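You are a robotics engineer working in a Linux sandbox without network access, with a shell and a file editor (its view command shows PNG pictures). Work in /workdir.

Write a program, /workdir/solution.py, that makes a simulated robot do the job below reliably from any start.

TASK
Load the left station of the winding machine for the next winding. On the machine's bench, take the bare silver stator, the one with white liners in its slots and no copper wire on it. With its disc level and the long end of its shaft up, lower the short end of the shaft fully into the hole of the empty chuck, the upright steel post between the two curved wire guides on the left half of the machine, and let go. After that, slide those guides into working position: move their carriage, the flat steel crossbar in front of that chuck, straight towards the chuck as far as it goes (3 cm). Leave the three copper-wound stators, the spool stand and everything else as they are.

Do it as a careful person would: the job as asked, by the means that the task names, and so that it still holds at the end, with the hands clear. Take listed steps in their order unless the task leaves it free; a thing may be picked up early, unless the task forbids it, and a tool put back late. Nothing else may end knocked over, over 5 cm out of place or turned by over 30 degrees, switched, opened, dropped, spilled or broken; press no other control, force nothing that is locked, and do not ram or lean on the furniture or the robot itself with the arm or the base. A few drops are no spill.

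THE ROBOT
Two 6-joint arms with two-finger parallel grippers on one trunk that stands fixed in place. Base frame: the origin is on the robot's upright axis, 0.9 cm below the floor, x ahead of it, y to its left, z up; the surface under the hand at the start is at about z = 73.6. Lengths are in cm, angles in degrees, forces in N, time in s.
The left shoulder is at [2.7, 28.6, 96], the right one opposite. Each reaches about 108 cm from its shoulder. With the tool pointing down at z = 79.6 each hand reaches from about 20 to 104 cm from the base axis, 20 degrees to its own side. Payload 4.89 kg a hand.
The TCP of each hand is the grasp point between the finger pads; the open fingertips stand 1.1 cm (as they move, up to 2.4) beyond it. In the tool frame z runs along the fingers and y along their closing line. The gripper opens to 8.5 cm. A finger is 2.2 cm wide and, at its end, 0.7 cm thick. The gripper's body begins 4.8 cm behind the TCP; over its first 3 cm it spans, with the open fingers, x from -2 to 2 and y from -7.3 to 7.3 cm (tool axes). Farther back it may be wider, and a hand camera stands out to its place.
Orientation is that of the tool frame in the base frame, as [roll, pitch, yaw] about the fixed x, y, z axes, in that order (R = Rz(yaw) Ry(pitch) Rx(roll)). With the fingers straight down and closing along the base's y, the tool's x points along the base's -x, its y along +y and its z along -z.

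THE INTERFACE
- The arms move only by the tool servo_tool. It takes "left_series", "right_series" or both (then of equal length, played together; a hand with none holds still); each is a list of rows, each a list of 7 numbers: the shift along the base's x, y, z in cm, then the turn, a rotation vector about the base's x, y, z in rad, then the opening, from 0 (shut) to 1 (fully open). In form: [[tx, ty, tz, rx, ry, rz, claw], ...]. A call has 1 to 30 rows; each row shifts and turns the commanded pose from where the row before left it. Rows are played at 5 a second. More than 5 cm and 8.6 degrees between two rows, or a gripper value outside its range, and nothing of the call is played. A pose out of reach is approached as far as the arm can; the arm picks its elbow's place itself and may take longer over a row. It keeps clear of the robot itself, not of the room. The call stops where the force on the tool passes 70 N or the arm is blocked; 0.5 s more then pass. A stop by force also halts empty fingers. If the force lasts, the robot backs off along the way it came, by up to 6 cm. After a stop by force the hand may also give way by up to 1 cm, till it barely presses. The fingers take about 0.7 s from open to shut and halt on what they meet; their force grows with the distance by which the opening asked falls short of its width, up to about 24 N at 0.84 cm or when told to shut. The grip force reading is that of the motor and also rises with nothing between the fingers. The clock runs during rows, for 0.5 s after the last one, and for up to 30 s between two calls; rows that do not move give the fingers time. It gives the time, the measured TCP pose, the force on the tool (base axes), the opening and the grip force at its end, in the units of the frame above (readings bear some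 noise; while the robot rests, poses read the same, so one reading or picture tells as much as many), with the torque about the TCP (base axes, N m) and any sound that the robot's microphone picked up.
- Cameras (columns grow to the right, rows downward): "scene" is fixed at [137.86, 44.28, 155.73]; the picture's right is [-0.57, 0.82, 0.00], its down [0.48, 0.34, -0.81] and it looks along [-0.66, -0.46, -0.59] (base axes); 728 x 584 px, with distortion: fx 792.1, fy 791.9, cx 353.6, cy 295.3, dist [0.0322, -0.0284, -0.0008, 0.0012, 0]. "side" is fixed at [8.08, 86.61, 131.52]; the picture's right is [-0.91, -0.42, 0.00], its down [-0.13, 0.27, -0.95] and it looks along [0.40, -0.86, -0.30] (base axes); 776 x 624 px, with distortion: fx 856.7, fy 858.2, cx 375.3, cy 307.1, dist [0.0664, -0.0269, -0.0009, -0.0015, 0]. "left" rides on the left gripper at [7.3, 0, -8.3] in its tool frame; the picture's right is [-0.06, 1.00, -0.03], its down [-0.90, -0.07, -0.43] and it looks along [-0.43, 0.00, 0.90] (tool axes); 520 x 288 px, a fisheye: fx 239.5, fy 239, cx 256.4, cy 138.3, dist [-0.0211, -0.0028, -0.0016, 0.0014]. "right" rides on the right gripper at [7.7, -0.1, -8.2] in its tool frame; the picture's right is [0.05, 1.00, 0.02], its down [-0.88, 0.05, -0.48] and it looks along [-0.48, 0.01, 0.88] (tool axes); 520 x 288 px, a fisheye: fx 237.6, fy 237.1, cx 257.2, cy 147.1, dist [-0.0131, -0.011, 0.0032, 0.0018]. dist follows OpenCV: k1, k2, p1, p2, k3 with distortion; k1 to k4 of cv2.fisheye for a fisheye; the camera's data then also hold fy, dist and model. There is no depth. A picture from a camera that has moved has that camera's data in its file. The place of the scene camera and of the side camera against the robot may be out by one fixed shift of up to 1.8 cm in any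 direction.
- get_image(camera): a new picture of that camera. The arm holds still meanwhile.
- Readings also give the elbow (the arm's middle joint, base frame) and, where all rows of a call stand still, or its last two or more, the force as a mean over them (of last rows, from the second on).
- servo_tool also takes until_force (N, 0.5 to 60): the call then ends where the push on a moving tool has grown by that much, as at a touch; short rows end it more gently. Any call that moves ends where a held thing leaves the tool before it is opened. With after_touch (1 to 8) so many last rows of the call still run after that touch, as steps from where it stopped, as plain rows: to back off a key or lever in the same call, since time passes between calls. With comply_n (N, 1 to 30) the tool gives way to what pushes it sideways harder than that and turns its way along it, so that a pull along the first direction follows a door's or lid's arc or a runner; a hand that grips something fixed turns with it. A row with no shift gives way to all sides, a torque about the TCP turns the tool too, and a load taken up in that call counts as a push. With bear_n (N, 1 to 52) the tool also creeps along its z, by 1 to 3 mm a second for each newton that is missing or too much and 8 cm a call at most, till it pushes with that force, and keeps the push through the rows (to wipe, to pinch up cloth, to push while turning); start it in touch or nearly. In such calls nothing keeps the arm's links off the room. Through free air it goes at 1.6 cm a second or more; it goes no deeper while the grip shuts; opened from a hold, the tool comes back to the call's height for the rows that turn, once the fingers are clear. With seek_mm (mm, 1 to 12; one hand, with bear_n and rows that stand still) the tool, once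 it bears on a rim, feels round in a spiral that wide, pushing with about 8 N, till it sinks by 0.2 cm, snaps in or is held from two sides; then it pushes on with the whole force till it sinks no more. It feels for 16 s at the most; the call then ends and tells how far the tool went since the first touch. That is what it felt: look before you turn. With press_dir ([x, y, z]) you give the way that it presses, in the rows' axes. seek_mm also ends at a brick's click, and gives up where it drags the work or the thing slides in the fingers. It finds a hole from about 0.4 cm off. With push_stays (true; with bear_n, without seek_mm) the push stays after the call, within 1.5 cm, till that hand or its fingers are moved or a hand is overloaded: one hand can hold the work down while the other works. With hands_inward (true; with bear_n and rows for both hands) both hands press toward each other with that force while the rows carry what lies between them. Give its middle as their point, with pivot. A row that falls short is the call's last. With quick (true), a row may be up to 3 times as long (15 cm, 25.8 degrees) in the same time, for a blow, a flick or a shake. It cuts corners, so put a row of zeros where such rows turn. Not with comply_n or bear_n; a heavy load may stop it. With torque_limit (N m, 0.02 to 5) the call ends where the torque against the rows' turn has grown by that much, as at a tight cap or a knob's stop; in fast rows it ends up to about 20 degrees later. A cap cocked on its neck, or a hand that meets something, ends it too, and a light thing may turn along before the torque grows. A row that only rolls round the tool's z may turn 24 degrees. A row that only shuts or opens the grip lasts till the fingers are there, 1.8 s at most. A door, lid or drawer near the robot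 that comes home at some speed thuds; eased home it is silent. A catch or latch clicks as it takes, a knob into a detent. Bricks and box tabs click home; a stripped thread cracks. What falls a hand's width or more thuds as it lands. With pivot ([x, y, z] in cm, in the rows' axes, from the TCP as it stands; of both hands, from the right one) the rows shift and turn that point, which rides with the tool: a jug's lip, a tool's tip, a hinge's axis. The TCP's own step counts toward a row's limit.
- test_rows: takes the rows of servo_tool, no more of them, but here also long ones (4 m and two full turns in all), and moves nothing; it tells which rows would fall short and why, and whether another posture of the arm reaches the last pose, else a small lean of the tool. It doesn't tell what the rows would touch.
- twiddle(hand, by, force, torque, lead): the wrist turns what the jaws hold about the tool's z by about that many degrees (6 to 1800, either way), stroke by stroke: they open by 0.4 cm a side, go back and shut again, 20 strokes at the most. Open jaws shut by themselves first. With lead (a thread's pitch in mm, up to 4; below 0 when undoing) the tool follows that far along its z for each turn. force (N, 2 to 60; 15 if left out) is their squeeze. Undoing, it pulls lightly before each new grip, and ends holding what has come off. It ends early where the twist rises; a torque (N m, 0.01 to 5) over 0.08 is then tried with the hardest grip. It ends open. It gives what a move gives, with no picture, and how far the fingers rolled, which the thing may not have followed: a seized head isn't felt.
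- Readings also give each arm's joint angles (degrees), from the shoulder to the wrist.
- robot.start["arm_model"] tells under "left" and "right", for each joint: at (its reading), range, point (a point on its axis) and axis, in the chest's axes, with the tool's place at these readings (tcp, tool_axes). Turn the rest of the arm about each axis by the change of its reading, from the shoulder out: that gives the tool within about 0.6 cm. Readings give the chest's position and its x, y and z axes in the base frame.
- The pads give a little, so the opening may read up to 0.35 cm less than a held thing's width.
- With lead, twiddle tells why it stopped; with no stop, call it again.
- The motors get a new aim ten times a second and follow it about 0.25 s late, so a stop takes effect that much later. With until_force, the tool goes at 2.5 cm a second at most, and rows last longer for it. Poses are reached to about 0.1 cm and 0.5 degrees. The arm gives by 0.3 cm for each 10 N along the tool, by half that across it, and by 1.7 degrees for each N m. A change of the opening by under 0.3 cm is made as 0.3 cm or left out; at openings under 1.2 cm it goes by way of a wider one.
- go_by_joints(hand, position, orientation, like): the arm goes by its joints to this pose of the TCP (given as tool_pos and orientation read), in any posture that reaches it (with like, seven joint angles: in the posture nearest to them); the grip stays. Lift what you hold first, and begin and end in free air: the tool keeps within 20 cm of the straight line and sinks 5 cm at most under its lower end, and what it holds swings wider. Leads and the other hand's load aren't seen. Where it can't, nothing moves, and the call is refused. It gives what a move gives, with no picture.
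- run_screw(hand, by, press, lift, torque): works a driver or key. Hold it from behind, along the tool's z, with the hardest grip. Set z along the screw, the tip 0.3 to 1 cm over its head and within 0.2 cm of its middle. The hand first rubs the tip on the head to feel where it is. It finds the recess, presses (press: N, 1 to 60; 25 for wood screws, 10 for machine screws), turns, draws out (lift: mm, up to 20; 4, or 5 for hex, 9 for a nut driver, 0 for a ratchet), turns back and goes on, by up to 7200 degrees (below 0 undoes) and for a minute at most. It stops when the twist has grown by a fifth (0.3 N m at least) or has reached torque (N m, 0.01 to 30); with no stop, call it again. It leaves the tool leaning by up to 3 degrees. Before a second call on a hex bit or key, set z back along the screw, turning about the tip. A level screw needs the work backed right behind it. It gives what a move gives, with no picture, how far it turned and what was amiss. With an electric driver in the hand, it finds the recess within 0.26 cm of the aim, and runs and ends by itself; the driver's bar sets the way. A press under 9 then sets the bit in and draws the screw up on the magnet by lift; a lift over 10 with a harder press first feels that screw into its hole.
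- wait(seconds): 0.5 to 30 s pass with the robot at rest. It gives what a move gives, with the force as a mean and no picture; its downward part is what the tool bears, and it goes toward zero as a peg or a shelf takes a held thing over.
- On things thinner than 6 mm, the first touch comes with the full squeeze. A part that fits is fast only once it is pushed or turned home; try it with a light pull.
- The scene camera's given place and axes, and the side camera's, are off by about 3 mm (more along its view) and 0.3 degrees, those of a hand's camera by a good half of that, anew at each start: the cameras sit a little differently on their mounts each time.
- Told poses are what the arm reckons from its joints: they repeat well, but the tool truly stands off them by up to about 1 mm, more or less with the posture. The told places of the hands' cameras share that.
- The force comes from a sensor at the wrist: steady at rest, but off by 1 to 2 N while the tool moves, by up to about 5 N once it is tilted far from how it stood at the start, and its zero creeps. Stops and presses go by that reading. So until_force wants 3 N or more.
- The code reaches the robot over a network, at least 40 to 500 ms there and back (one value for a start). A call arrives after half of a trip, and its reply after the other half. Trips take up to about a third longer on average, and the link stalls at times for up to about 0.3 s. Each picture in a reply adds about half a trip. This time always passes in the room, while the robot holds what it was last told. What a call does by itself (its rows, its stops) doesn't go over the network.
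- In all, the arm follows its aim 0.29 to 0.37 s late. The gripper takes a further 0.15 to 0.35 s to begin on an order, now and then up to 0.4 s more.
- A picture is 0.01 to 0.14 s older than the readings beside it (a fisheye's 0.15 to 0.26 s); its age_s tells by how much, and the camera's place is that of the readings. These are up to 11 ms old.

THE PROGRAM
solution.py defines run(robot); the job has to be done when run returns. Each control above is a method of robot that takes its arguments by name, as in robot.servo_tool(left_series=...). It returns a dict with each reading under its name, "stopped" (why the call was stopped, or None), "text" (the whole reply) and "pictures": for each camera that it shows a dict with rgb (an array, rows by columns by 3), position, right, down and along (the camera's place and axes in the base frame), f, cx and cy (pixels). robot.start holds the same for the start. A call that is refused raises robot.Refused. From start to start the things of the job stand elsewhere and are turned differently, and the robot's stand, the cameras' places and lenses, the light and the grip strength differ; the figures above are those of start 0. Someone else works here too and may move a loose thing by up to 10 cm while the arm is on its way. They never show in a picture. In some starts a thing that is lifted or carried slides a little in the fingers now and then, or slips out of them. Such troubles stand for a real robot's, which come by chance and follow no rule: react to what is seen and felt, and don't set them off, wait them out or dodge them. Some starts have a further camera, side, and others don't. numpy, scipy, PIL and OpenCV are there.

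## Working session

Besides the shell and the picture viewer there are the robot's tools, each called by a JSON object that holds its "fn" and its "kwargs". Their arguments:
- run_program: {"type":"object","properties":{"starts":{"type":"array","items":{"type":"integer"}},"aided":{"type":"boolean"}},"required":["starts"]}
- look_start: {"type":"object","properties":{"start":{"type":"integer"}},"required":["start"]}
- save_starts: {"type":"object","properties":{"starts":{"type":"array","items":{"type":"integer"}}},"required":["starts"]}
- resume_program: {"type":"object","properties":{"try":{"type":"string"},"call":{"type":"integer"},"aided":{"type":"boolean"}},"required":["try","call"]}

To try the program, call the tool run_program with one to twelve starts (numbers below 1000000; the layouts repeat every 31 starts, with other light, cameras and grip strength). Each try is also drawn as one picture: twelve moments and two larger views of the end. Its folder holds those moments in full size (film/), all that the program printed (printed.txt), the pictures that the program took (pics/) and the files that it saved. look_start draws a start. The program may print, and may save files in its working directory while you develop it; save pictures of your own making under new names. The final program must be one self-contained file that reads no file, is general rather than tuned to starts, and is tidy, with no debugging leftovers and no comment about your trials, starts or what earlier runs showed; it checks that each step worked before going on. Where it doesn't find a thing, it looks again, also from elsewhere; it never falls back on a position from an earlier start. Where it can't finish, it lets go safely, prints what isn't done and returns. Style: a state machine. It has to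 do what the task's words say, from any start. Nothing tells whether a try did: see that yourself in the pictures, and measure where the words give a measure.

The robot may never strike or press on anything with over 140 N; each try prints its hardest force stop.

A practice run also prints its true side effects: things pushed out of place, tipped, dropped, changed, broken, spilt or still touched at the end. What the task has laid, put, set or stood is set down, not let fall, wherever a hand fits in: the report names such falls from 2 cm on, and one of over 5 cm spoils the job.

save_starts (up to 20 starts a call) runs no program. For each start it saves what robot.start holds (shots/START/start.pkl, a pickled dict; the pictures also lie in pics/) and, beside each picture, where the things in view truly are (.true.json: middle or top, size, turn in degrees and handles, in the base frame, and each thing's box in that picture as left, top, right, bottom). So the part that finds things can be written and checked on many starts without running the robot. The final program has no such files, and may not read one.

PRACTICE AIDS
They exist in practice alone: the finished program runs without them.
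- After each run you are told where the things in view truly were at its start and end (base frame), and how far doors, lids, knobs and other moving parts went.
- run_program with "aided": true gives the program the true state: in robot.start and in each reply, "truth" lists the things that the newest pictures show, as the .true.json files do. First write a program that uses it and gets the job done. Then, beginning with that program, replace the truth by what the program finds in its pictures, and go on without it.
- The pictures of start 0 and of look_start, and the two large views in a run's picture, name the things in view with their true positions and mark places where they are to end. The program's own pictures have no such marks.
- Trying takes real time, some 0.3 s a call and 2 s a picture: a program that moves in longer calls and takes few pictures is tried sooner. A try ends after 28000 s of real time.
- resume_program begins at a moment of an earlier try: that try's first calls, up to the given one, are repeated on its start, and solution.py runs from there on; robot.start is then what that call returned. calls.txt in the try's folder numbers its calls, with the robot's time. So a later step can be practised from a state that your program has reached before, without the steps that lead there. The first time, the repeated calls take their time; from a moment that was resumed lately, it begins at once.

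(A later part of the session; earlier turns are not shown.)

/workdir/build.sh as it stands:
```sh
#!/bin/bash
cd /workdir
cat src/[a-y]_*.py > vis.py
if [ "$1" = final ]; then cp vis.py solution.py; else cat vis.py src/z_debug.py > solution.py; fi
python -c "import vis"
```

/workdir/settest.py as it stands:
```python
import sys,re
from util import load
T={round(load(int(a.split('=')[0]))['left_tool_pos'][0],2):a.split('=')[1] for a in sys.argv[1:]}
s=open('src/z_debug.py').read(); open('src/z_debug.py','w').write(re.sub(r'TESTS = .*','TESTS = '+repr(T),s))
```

```bash
cd /workdir && cat src/b_vision.py src/c_reach.py; python summ.py 015
```

```text
# ---------------------------------------------------------------- fitting shapes to pictures

class View:
    """A picture of the hand's fisheye camera."""

    def __init__(self, picture):
        self.rgb = np.asarray(picture["rgb"], np.float32)
        self.grey = self.rgb.mean(axis=2)
        self.position = np.array(picture["position"], float)
        self.axes = np.array([picture["right"], picture["down"], picture["along"]], float)
        self.focal = np.array([picture["f"], picture.get("fy", picture["f"])])
        self.centre = np.array([picture["cx"], picture["cy"]]) - 0.5
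        self.lens = np.r_[np.asarray(picture.get("dist", [0.0]), float)[::-1], 1.0]

    def project(self, points):
        q = (points - self.position) @ self.axes.T
        radius = np.hypot(q[..., 0], q[..., 1]) + 1e-9
        angle = np.minimum(np.arctan2(radius, q[..., 2]), 1.4)
        bent = angle * np.polyval(self.lens, angle * angle)
        return q[..., :2] * (bent / radius)[..., None] * self.focal + self.centre

    def shows(self, points):
        pixels = self.project(points)
        return ((pixels >= 0) & (pixels <= np.array(self.grey.shape[::-1]) - 1)).all(axis=-1)

    def sample(self, points, colour=False):
        """The picture's values at a two-dimensional array of points."""
        pixels = self.project(points).astype(np.float32)
        return cv2.remap(self.rgb if colour else self.grey, pixels, None, cv2.INTER_LINEAR,
                         borderMode=cv2.BORDER_REPLICATE)


Mark = namedtuple("Mark", "point template")
Sighting = namedtuple("Sighting", "view mark pixel")
CELL = 0.05


def cells(count):
    return (np.arange(count) - (count - 1) / 2) * CELL


def make_mark(point, size, is_dark):
    """A level patch round a point of a part, with the dark shape that lies in it."""
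    patch = grid(cells(round(size[0] / CELL)), cells(round(size[1] / CELL)), 0)
    bright = 1 - is_dark(patch[..., 0], patch[..., 1]).astype(np.float32)
    return Mark(np.array(point, float), cv2.GaussianBlur(bright, (0, 0), 1.5))


def round_mark(point, size, radius):
    return make_mark(point, (size, size), lambda x, y: np.hypot(x, y) < radius)


def sight(view, pose, mark, reach):
    """Looks for a mark within reach of where the pose puts it."""
    if not view.shows(pose.at(mark.point + ring(0.45 * CELL * min(mark.template.shape), 8))).all():
        return None
    margin = round(reach / CELL)
    rows, columns = mark.template.shape
    patch = mark.point + grid(cells(rows + 2 * margin), cells(columns + 2 * margin), 0)
    values = view.sample(pose.at(patch))
    match = cv2.matchTemplate(values - values.mean(), mark.template, cv2.TM_CCOEFF_NORMED)
    contrast = cv2.matchTemplate(values, mark.template, cv2.TM_CCOEFF)
    match[contrast < 0.1 * values.mean() * mark.template.var() * mark.template.size] = 0
    i, j = np.unravel_index(match.argmax(), match.shape)
    if match[i, j] < 0.6 or not (0 < i < 2 * margin and 0 < j < 2 * margin):
        return None
    fine = [(c - a) / (2 * (2 * b - a - c) + 1e-9)
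            for a, b, c in (match[i - 1:i + 2, j], match[i, j - 1:j + 2])]
    offset = CELL * np.array([i - margin + fine[0], j - margin + fine[1], 0])
    return Sighting(view, mark, view.project(pose.at(mark.point + offset)))


def misfit(pose, sightings):
    return np.array([s.view.project(pose.at(s.mark.point)) - s.pixel for s in sightings])


SHIFT, TILT, SPIN, SCALE = [0, 1, 2], [3, 4], [5], [6]


def fit(views, pose, marks, free, reaches):
    """Fits the free parts of a pose to the marks. Gives it and the sightings that agree."""

    def changed(values):
        change = np.zeros(7)
        change[free] = values
        return Pose(pose.at(change[:3]), pose.R @ turn(0.1 * change[3:6]),
                    pose.k * (1 + 0.1 * change[6]))

    for reach in reaches:
        seen = [s for v in views for m in marks if (s := sight(v, pose, m, reach))]
        if 2 * len(seen) <= len(free):
            return pose, []
        pose = changed(least_squares(
            lambda values: np.r_[misfit(changed(values), seen).ravel(), 0.02 * values],
            np.zeros(len(free)), loss="soft_l1", f_scale=0.3, max_nfev=40).x)
    errors = np.linalg.norm(misfit(pose, seen), axis=1)
    return pose, [s for s, error in zip(seen, errors) if error < 1.2]


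def best_apart(scored, spacing, count):
    """The best of (score, pose) pairs, no two of them closer than spacing."""
    kept = []
    for _, pose in sorted(scored, key=lambda pair: -pair[0]):
        if len(kept) < count and all(np.linalg.norm(pose.p - o.p) > spacing for o in kept):
            kept.append(pose)
    return kept


# ---------------------------------------------------------------- seeing the stator

def outer_slot_mark(point):
    cos, sin = unit(point[:2])

    def is_dark(x, y):
        outward, across = cos * x + sin * y, cos * y - sin * x
        return (abs(outward) < 0.36) & (abs(across) < 0.28 + 0.15 * outward)

    return make_mark(point, (1.1, 1.1), is_dark)


SEARCH_STEP = 0.3
STATOR_MARKS = ([outer_slot_mark(p) for p in ring(OUTER_SLOT_RING, SLOTS, phase=0.5)]
                + [round_mark(p, 1.0, 0.27) for p in ring(HOLE_RING, 6)])


def slot_wave(view, centres, axes, k):
    """How well both rings of slots show round each centre; the phase gives the disc's turn."""
    count = 4 * SLOTS
    rings = np.r_[ring(OUTER_SLOT_RING, count), ring(LINED_SLOT_RING, count)]
    values = np.log(view.sample(centres[:, None] + k * rings @ axes.T) + 30).reshape(-1, 2, count)
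    ripple = values - np.roll(values, 2, axis=2)
    ripple /= np.sqrt(2 * (ripple ** 2).mean(axis=2, keepdims=True)) + 0.05
    return (ripple[:, 0] - ripple[:, 1]) @ 1j ** np.arange(count) / count


def spun_to_match(view, pose):
    """The pose turned about the shaft so that slots and holes lie where the view shows them."""
    phase = np.degrees(np.angle(slot_wave(view, pose.p[None], pose.R, pose.k)[0]))
    options = [Pose(pose.p, pose.R @ yawed((phase + 360 * i) / SLOTS), pose.k)
               for i in range(SLOTS // 2)]
    holes = np.array([option.at(ring(HOLE_RING, 6)) for option in options])
    return options[np.median(view.sample(holes), axis=1).argmin()]


def has_copper(view, pose):
    """Whether the ring of inner slots is markedly redder than the steel hub."""

    def redness(radii):
        rgb = view.sample(pose.at([ring(r, 64) for r in radii]), colour=True)
        return (rgb[..., 0] - rgb[..., 2]) / (rgb[..., 0] + rgb[..., 2] + 30)

    return np.mean(redness((3.3, 3.7, 4.1)) > np.median(redness((1.4, 2.5))) + 0.15) > 0.25


def fit_stator(views, guess, free=SHIFT + TILT + SPIN, least_holes=0):
    """The bare stator's pose close to the guess, if every view bears it out."""
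    pose, seen = fit(views, guess, STATOR_MARKS, free, (0.6, 0.4, 0.25, 0.25))
    for view in views:
        radii = np.array([np.linalg.norm(s.mark.point) for s in seen if s.view is view])
        slots, holes = np.sum(radii > LINED_SLOT_RING), np.sum(radii < LINED_SLOT_RING)
        if slots + holes / 2 < 11 or holes < least_holes or has_copper(view, pose):
            return None
    return pose


def search_stator(view, centres, normals, k):
    """The bare stator, given candidates for its face's centre and normal."""
    scored = []
    for normal in normals if len(centres) else []:
        axes = turn_onto(UP, normal)
        strength = abs(slot_wave(view, centres, axes, k))
        scored += [(strength[i], Pose(centres[i], axes, k))
                   for i in np.argsort(-strength)[:20] if strength[i] > 0.3]
    for guess in best_apart(scored, 0.5, 8):
        if pose := fit_stator([view], spun_to_match(view, guess), least_holes=3):
            return pose
    return None


def leaning(degrees, count):
    return list(ring(np.sin(np.radians(degrees)), count, np.cos(np.radians(degrees))))


def likely_centres(view, plane):
    """The points of a level grid that have fine detail all round them, as the slots give."""
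    image = np.log(view.sample(plane) + 30)
    detail = np.minimum(abs(image - cv2.GaussianBlur(image, (0, 0), 2)), 0.15)
    detail = cv2.GaussianBlur(detail, (0, 0), 3)
    steps = np.rint(ring(4.6 / SEARCH_STEP, 12)[:, :2]).astype(int)
    all_round = np.sort([np.roll(detail, tuple(step), axis=(0, 1)) for step in steps], axis=0)[1]
    return plane.reshape(-1, 3)[np.argsort(-(all_round * view.shows(plane)).ravel())[:5000]]


def find_stator(view, station):
    """Searches the view for the bare stator, standing or leaning on the bench or on low things."""
    xs, ys = np.arange(-68, 14, SEARCH_STEP), np.arange(-100, 24, SEARCH_STEP)
    normals = [UP] + leaning(RESTING_LEAN / 2, 6) + leaning(RESTING_LEAN, 16) + leaning(40, 20)
    for height in (0, 2.3, 4.6, 7):
        centres = likely_centres(view, station.at(grid(xs, ys, height - SHAFT_FOOT)))
        if pose := search_stator(view, centres, normals, station.k):
            return pose
    return None


def track_stator(view, guess):
    """The stator's pose, if it is within a centimetre or two of the guess."""
    if pose := fit_stator([view], guess):
        return pose
    steps = np.arange(-1.8, 1.81, SEARCH_STEP)
    centres = guess.at([grid(steps, steps, z) for z in np.arange(-2.4, 1.21, 0.2)])
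    normals = [guess.R @ n for n in [UP] + leaning(5, 6) + leaning(10, 12)]
    return search_stator(view, centres.reshape(-1, 3), normals, guess.k)


# ---------------------------------------------------------------- seeing the station

SLOT_END, SLOT_ARC, SLOT_HALF_WIDTH = -2.9, -12.45, 2.35   # the carriage's slot in the bench
BENCH_HEIGHT = 72.5

BORE_MARK = round_mark((0, 0, CHUCK_HEIGHT), 2.5, BORE_RADIUS)
BENCH_MARKS = [
    make_mark((SLOT_END, SLOT_HALF_WIDTH, 0), (1.6, 1.6), lambda x, y: (x < 0) & (y < 0)),
    make_mark((SLOT_END, -SLOT_HALF_WIDTH, 0), (1.6, 1.6), lambda x, y: (x < 0) & (y > 0)),
    make_mark((SLOT_ARC - 1.8, 0, 0), (2.6, 5.4),
              lambda x, y: np.hypot(x - 1.8, y) < SLOT_HALF_WIDTH),
]
CARRIAGE_MARKS = [
    make_mark((BAR_X, 0, BAR_TOP), (2.2, 5.0), lambda x, y: np.hypot(x, abs(y) - 1.1) < 0.97),
    round_mark((BAR_X - 0.25, 9.0, 4.1), 2.6, 1.0),
    round_mark((BAR_X - 0.25, -9.0, 4.1), 2.6, 1.0),
]


def station_sketch():
    """Points of the station and how bright they look: dark slot and bore in bright steel."""
    parts = [
        (0.0, grid([-3.8, -5.0, -6.2], [-1.4, 0, 1.4], 0)),
        (0.0, [(-13.9, 0, 0), (-13, 1.2, 0), (-13, -1.2, 0)]),
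        (0.4, [(BAR_X, 1.1, BAR_TOP), (BAR_X, -1.1, BAR_TOP), (BAR_X, 9, 4.1)]),
        (0.4, [(0, 0, CHUCK_HEIGHT)] * 3),
        (0.8, grid([-4.2, -5.6, -7], [-3.3, 3.3], 0)),
        (0.7, [(-14.2, 3, 0), (-15.6, 1.8, 0), (-16, 5, 0), (-16, 15, 0)]),
        (0.8, grid([BAR_X], [-3, 3, 4.5], BAR_TOP)),
        (0.9, grid([-8, -3], [5.5, 16], 0)),
        (1.0, ring(1.45, 6, CHUCK_HEIGHT)),
    ]
    points = [np.reshape(part, (-1, 3)) for _, part in parts]
    return np.vstack(points), np.repeat([level for level, _ in parts], [len(p) for p in points])


def fit_station(views, guess):
    """The station's pose close to the guess, if its open bore and its slot show twice."""
    free = SHIFT + SPIN + SCALE
    pose, seen = fit(views, guess, [BORE_MARK] + BENCH_MARKS + CARRIAGE_MARKS, free, (1.2, 0.8, 0.5))
    bores = sum(s.mark is BORE_MARK for s in seen)
    return pose if bores >= 2 and len(seen) >= 3.5 * len(views) and 0.8 < pose.k < 1.3 else None


def find_station(views):
    """Searches the room ahead of the robot for the station with the empty chuck."""
    points, levels = station_sketch()
    levels = unit(levels - levels.mean())
    scored = []
    for z in np.arange(64.0, 90.0, 1.5):
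        places = grid(np.arange(70, 110, 0.7), np.arange(-30, 30, 0.7), z).reshape(-1, 3)
        k = z / BENCH_HEIGHT
        for yaw in range(-15, 16, 6):
            spots = places[:, None] + k * points @ yawed(yaw).T
            score = 0
            for view in views:
                values = view.sample(spots)
                values -= values.mean(axis=1, keepdims=True)
                score = score + values @ levels / (np.linalg.norm(values, axis=1) + 60)
            scored += [(score[i], Pose(places[i], yawed(yaw), k)) for i in np.argsort(-score)[:5]]
    found = [pose for guess in best_apart(scored, 2.0, 6) if (pose := fit_station(views, guess))]
    leftmost = max((pose.p[1] for pose in found), default=0)
    return next((pose for pose in found if pose.p[1] > leftmost - 10), None)


def carriage_travel(view, station):
    """How far the carriage is advanced against the slot in the bench, in the station's scale."""
    bench, slot_seen = fit([view], station, BENCH_MARKS, SHIFT[:2], (1.0, 0.5))
    fits = [fit([view], Pose(bench.at((x, 0, 0)), bench.R, bench.k), CARRIAGE_MARKS,
                SHIFT[:2], (0.9, 0.5)) for x in np.linspace(0, STROKE, 4)]
    carriage, seen = max(fits, key=lambda result: len(result[1]))
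    return bench.local(carriage.p)[0] if slot_seen and len(seen) >= 2 else None


# ---------------------------------------------------------------- reach and clearance

LEFT_SHOULDER = np.array([6.0, 42.0, 96.0])     # on the first axis; the right arm is its mirror
ARM_LENGTH, WRIST_OFFSET, WRIST_LINK, HAND_LENGTH = 81.7, 13.4, 10.0, 24.2

# Balls (x, y, z, radius) round the finger links, the camera and the body, in the tool frame.
HAND_BALLS = np.array([(0, 5.4, -5.5, 2.2), (0, -5.4, -5.5, 2.2), (8, 0, -9.5, 2.2),
                       (0, 0, -10, 5), (0, 0, -16, 4.5), (0, 0, -22, 4.5), (0, 0, -26, 5)])
OPEN_FINGER_BALLS = np.array([(0, 4.5, -0.5, 1.2), (0, -4.5, -0.5, 1.2)])

# Boxes (two corners) to keep out of: the robot's in the base frame, the rest in the station's.
ROBOT_BOXES = np.array([
    [(-50, -60, 0), (18, 60, 80)],          # beam
    [(-50, -60, 0), (13, 60, 200)],         # mast and shoulders
    [(-50, -90, 88), (25, -29, 200)],       # the other arm at rest
])
MACHINE_BOXES = np.array([
    [(-60, -100, -50), (40, 20, 0)],        # bench
    [(-31, -50, 0), (40, 20, 4.3)],         # buttons, tools and carriage
    [(-29, -16, 0), (-12.7, 0.3, 9.6)],     # spool stand
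    [(-27, -11.5, 0), (-14.8, -5, 19.8)],   # the stator on it
    [(-22, -5, 0), (-20, 1.2, 14.3)],       # its shaft
    [(-27, -42, 0), (-11, -16, 14.7)],      # things before the right station
    [(-11, -50, 0), (40, -14, 21)],         # right station
    [(-6, -12, 0), (40, 12, 11.7)],         # wire guides
    [(9, -50, 0), (40, 20, 80)],            # winding head
])
TOOL_ZONE = np.array([[(-34.5, -27, 0), (-27, -18.5, 13)]])     # a tool may stand somewhere in it


def clearance(boxes, points):
    """Each point's distance from the nearest box, below zero inside one."""
    outside = np.maximum(boxes[:, 0] - points[:, None], points[:, None] - boxes[:, 1])
    return (np.linalg.norm(np.maximum(outside, 0), axis=2)
            + np.minimum(outside.max(axis=2), 0)).min(axis=1)


def yaws_round(yaw):
    return yaw + np.array(sorted(range(-180, 180, 10), key=abs))


class Planner:
    """Judges tool poses of one arm (sign: 1 for the left, -1 for the right) at the station."""

    def __init__(self, sign, station, is_open):
        self.sign, self.station = sign, station
        self.balls = np.vstack([HAND_BALLS, OPEN_FINGER_BALLS]) if is_open else HAND_BALLS
        self.mirror = np.array([1, sign, 1])
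        self.shoulder = LEFT_SHOULDER * self.mirror

    def bearing(self, point):
        x, y, _ = point - self.shoulder
        return np.degrees(np.arctan2(y, x))

    def posture(self, tool):
        """The axes of the arm's plane, the wrist link's direction and the wrist's two housings."""
        wrist = tool.at((0, 0, -HAND_LENGTH))
        aside = np.arcsin(min(1, WRIST_OFFSET / distance(wrist[:2], self.shoulder[:2])))
        ahead, left, _ = yawed(self.bearing(wrist) + self.sign * np.degrees(aside)).T
        link = unit(np.cross(tool.axis, left))
        housing = wrist - WRIST_LINK * link
        return ahead, left, link, housing, housing + self.sign * WRIST_OFFSET * left

    def stretch(self, tool):
        return distance(self.posture(tool)[-1], self.shoulder)

    def room(self, tool):
        """About how far the arm is from a collision or a joint's limit."""
        ahead, left, link, housing, forearm_end = self.posture(tool)
        centres = np.vstack([tool.at(self.balls[:, :3]), housing - 2 * link,
                             (housing + forearm_end) / 2, forearm_end])
        radii = np.r_[self.balls[:, 3], 5.5, 5, 6]
        to_machine, to_tools = (
            min(self.station.k * clearance(boxes, self.station.local(centres)) - radii)
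            for boxes in (MACHINE_BOXES, TOOL_ZONE))
        stretch = distance(forearm_end, self.shoulder)
        return min(*(clearance(ROBOT_BOXES, centres * self.mirror) - radii),
                   to_machine, max(to_tools, 1 + to_tools / 5),
                   3 * (ARM_LENGTH - stretch), stretch - 20,
                   (68 - abs(angle_between(tool.axis, left) - 90)) / 3,
                   (95 - angle_between(link, ahead)) / 3,
                   (165 - angle_between(link, -tool.R[:, 0])) / 3)

    def best(self, routes, least=0.0, ample=3.5):
        """The first route (a list of tool poses) with ample room, else the roomiest, else []."""
        best = []
        for route in routes:
            room = min(map(self.room, route[1:]))
            for start, goal in zip(route, route[1:]):
                if room > least:
                    fractions = np.linspace(0, 1, int(start.gap(goal, 4, 10)) + 2)[1:]
                    room = min(room, *map(self.room, between(start, goal, fractions, start.p)))
            if room >= ample:
                return route
            if room > least:
                best, least = route, room + 0.1
        return best


start4 ^ LOAD $ | tilt 35 lean 0.3 seat [ 0.02 -0.   -2.58] seeks 1 slide 0.78 push [8.9] 20.8 travel 0.05 2.97
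start12 ^ rea loc mea rea gr su li ca RENEW_GRIP gr su li ca RENEW_GRIP li ca ins rel cs $ | tilt 35 lean 0.2 26.5 seat [-0.02  0.06 -2.48] seeks 1 slide 1.95 push [17.0] 27.3 travel 0.03 2.97
start31 ^ LOAD $ | tilt 35 lean 0.2 seat [ 0.    0.07 -2.64] seeks 0 slide 0.20 push [9.2] 25.9 travel 0.06 2.97
start45 ^ rea gr su li ca RENEW_GRIP gr su li ca ca ins rel cs $ | tilt 35 lean 0.3 seat [-0.04 -0.01 -2.94] seeks 1 slide 2.78 push [3.3] 12.9 travel 0.02 2.94
```

```bash
cd /workdir && ls runs | tail -5; awk '/STATE grip_shaft/{p=1} /STATE release/{p=0} p' runs/015_*start45/log.txt | grep -v pic | cut -c1-230
```

```text
014_start45
015_start12
015_start31
015_start4
015_start45
STATE grip_shaft
  #31 t75.5 8 [0. 0. 0.]  -> [47.05, -6.41, 92.54] F [1.4, 0.5, 0.4] w 1.44  
= check_hold foot [-40.43 -13.53   0.24] lean 0.2 k 1.131 inhand [-0.02  0.11 -0.02] 35.1 yaw -49 tobore [-44.02 -20.78  -7.99] 
STATE stand_up
  #33 t77.3 3 [-0.03 -0.01 -0.  ] {'until_force': 12} -> [47.04, -6.42, 92.54] F [1.5, 1.2, 0.7] w 1.44  
= check_hold foot [-40.43 -13.53   0.23] lean 0.1 k 1.131 inhand [-0.01  0.11 -0.02] 35.1 yaw -50 tobore [-44.03 -20.78  -8.  ] 
STATE lift_stator
  #35 t80.2 8 [-0.02  0.    2.6 ]  -> [47.08, -6.45, 95.18] F [1.6, 1.8, -16.0] w 1.44  
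= check_hold foot [-40.4  -13.57   2.54] lean 0.1 k 1.131 inhand [-0.03  0.1  -0.01] 35.0 yaw -50 tobore [-43.98 -20.82  -5.36] 
STATE carry_stator
  #37 t83.3 9 [-2.95 -0.37 -0.04] {'until_force': 8} -> [44.1, -6.82, 95.14] F [2.7, 1.9, -15.9] w 1.44  
= check_hold foot [-43.05 -13.51   2.51] lean 0.3 k 1.131 inhand [-0.02  0.09 -0.03] 35.0 yaw -24 tobore [-47.01 -21.1   -5.38] 
  #39 t89.3 8 [-1.2  10.87 -0.01] {'until_force': 8} -> [42.87, 4.07, 95.12] F [1.9, 0.8, -15.9] w 1.44  
= check_hold foot [-43.12  -3.93   1.96] lean 0.5 k 1.131 inhand [0.35 0.08 0.46] 35.7 yaw -23 tobore [-48.33 -10.22  -6.02] 
  #41 t91.4 10 [10.56  8.68  0.62] {'until_force': 8} -> [43.87, 4.86, 95.31] F [1.9, 2.7, 0.2] w 1.56 stopped in row 3 (left hand): the force on the tool changed by as much as was asked; the commanded pose now lies on the row's l
= check_hold foot [-42.13  -3.26   0.21] lean 0.2 k 1.131 inhand [1.69 0.15 2.2 ] 35.5 yaw -23 tobore [-47.3   -9.33  -8.02] 
STATE renew_grip
  #43 t94.1 3 [-0.02  0.05  0.  ]  -> [43.86, 4.87, 95.27] F [2.2, 2.7, 3.3] w 1.44  
= check_hold foot [-42.11  -3.26   0.25] lean 0.3 k 1.131 inhand [1.63 0.12 2.13] 35.3 yaw -23 tobore [-47.28  -9.33  -7.97] 
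  #45 t96.0 23 [ 0.  0. -4.] {'until_force': 8} -> [43.85, 4.9, 95.27] F [2.1, 2.2, 1.5] w 1.44 stopped in row 4 (left hand): the force on the tool changed by as much as was asked; the commanded pose now lies on the row's line {'s
= check_hold foot [-42.1   -3.26   0.27] lean 0.3 k 1.131 inhand [1.6  0.13 2.12] 35.3 yaw -23 tobore [-47.27  -9.33  -7.95] 
  #47 t98.6 5 [0. 0. 0.]  -> [43.85, 4.91, 95.27] F [1.4, 1.6, 0.1] w 2.56  
  #48 t101.2 7 [-0.02  0.15 -2.66] {'until_force': 6} -> [43.88, 5.06, 92.63] F [2.6, 1.9, 0.0] w 2.56  
STATE grip_shaft
  #49 t104.2 8 [0. 0. 0.]  -> [43.86, 5.02, 92.63] F [1.9, 1.4, 0.5] w 1.44  
= check_hold foot [-42.12  -3.26   0.24] lean 0.1 k 1.131 inhand [0.06 0.08 0.02] 35.4 yaw -23 tobore [-47.28  -9.33  -7.98] 
STATE stand_up
  #51 t106.1 3 [-0.01 -0.01 -0.  ] {'until_force': 12} -> [43.86, 5.02, 92.63] F [1.9, 1.9, -0.2] w 1.44  
= check_hold foot [-42.11  -3.25   0.24] lean 0.1 k 1.131 inhand [0.06 0.09 0.01] 35.4 yaw -23 tobore [-47.28  -9.32  -7.98] 
STATE lift_stator
  #53 t108.9 8 [-0.01 -0.01  2.58]  -> [43.84, 5.07, 95.15] F [1.8, 2.3, -17.1] w 1.44  
= check_hold foot [-42.12  -3.19   2.45] lean 0.2 k 1.131 inhand [0.03 0.11 0.02] 35.5 yaw -23 tobore [-47.3   -9.25  -5.45] 
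STATE carry_stator
  #55 t114.5 9 [9.58 7.66 0.05] {'until_force': 8} -> [51.94, 11.54, 95.22] F [1.8, 2.2, -15.7] w 1.44 stopped in row 6 (left hand): the force on the tool changed by as much as was asked; the commanded pose now lies on the row's l
= check_hold foot [-34.5    1.7    2.04] lean 0.7 k 1.131 inhand [0.36 0.09 0.46] 36.0 yaw -23 tobore [-39.29  -2.7   -5.92] 
STATE carry_stator
  #57 t117.0 4 [1.49 1.2  0.53] {'until_force': 8} -> [53.4, 12.75, 95.72] F [1.7, 1.3, -16.1] w 1.44  
= check_hold foot [-32.96   2.51   2.51] lean 0.4 k 1.131 inhand [0.33 0.08 0.44] 35.9 yaw -23 tobore [-37.64  -1.58  -5.39] 
  #59 t123.1 8 [10.53  3.75 -0.01] {'until_force': 8} -> [63.92, 16.51, 95.7] F [1.9, 1.7, -15.7] w 1.44  
= check_hold foot [-23.57   4.65   2.43] lean 0.3 k 1.131 inhand [0.39 0.05 0.48] 35.9 yaw -24 tobore [-27.25   2.09  -5.48] 
  #61 t128.2 7 [8.07 3.24 0.08] {'until_force': 8} -> [72.02, 19.74, 95.78] F [1.4, 2.1, -16.5] w 1.44  
= check_hold foot [-16.18   6.73   2.52] lean 0.1 k 1.131 inhand [0.39 0.06 0.46] 35.9 yaw -23 tobore [-19.12   5.41  -5.38] 
  #63 t131.2 9 [ 4.33 -0.77  6.27]  -> [76.33, 18.96, 102.07] F [1.5, 1.7, -16.4] w 1.44  
= check_hold foot [-12.48   5.61   8.03] lean 0.2 k 1.131 inhand [0.35 0.06 0.46] 35.9 yaw -23 tobore [-14.78   4.63   0.93] 
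  #65 t134.3 9 [ 6.76 -3.81  1.45]  -> [83.17, 15.17, 103.44] F [2.5, 2.2, -16.2] w 1.44  
= check_hold foot [-6.91  1.59  9.23] lean 0.3 k 1.131 inhand [0.37 0.07 0.45] 35.9 yaw -23 tobore [-7.92  0.79  2.29] 
  #67 t138.2 9 [ 8.1  -0.94 -0.47]  -> [91.18, 14.23, 103.03] F [2.4, 1.6, -15.9] w 1.44  
= check_hold foot [-0.2   0.02  8.28] lean 0.6 k 1.131 inhand [0.78 0.06 0.99] 36.6 yaw -23 tobore [-0.09 -0.12  1.21] 
STATE insert_shaft
  #69 t140.3 4 [-0.04  0.13 -0.51]  -> [91.18, 14.29, 102.64] F [1.8, 2.0, -15.9] w 1.44  
= check_hold foot [-0.1   0.1   7.92] lean 0.1 k 1.131 inhand [0.8  0.1  0.99] 36.6 yaw -23 tobore [ 0.01 -0.01  0.8 ] 
  #71 t142.1 3 [-0.04  0.02 -0.1 ]  -> [91.09, 14.33, 102.56] F [1.7, 1.9, -16.2] w 1.44  
= check_hold foot [-0.17  0.16  7.86] lean 0.1 k 1.131 inhand [0.82 0.12 0.97] 36.6 yaw -23 tobore [-0.09  0.05  0.73] 
  #73 t144.0 3 [ 0.06 -0.04 -0.03]  -> [91.1, 14.31, 102.48] F [1.7, 1.7, -16.7] w 1.44  
= check_hold foot [-0.16  0.11  7.78] lean 0.2 k 1.131 inhand [0.81 0.09 1.  ] 36.7 yaw -23 tobore [-0.07 -0.    0.63] 
  #75 t145.8 3 [0.04 0.01 0.07]  -> [91.2, 14.35, 102.58] F [1.5, 2.1, -16.3] w 1.44  
= check_hold foot [0.01 0.11 7.85] lean 0.3 k 1.131 inhand [0.81 0.08 1.02] 36.7 yaw -23 tobore [0.13 0.02 0.72] 
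  #77 t148.1 26 [ 0.    0.   -4.76] {'until_force': 5} -> [91.16, 14.3, 101.92] F [2.3, 1.4, -13.2] w 1.44 stopped in row 6 (left hand): the force on the tool changed by as much as was asked; the commanded pose now lies on the row
= check_hold foot [-0.07  0.08  7.31] lean 0.3 k 1.131 inhand [0.82 0.06 0.96] 36.6 yaw -23 tobore [ 0.05 -0.02  0.1 ] 
  #79 t153.7 4 [0. 0. 0.] {'bear_n': 12, 'seek_mm': 5, 'press_dir': [0, 0, -1]} -> [91.05, 14.36, 98.92] F [4.6, 0.7, -6.5] w 1.44 stopped in row 4 (left hand): it sank and bears again, or is held from two sides; the commanded pos
= check_hold foot [-0.18  0.15  4.68] lean 0.1 k 1.131 inhand [0.81 0.1  0.96] 36.8 yaw -23 tobore [-0.1   0.03 -2.9 ] 
  #81 t155.9 8 [ 0.  0. -1.] {'until_force': 10} -> [91.07, 14.39, 98.92] F [4.0, 1.4, -9.6] w 1.44 stopped in row 6 (left hand): the force on the tool changed by as much as was asked; the commanded pose now lies on the row's line
```

```bash
cd /workdir && python settest.py && ./build.sh && grep -n "^TESTS" solution.py
```

```text
1075:TESTS = {}
```

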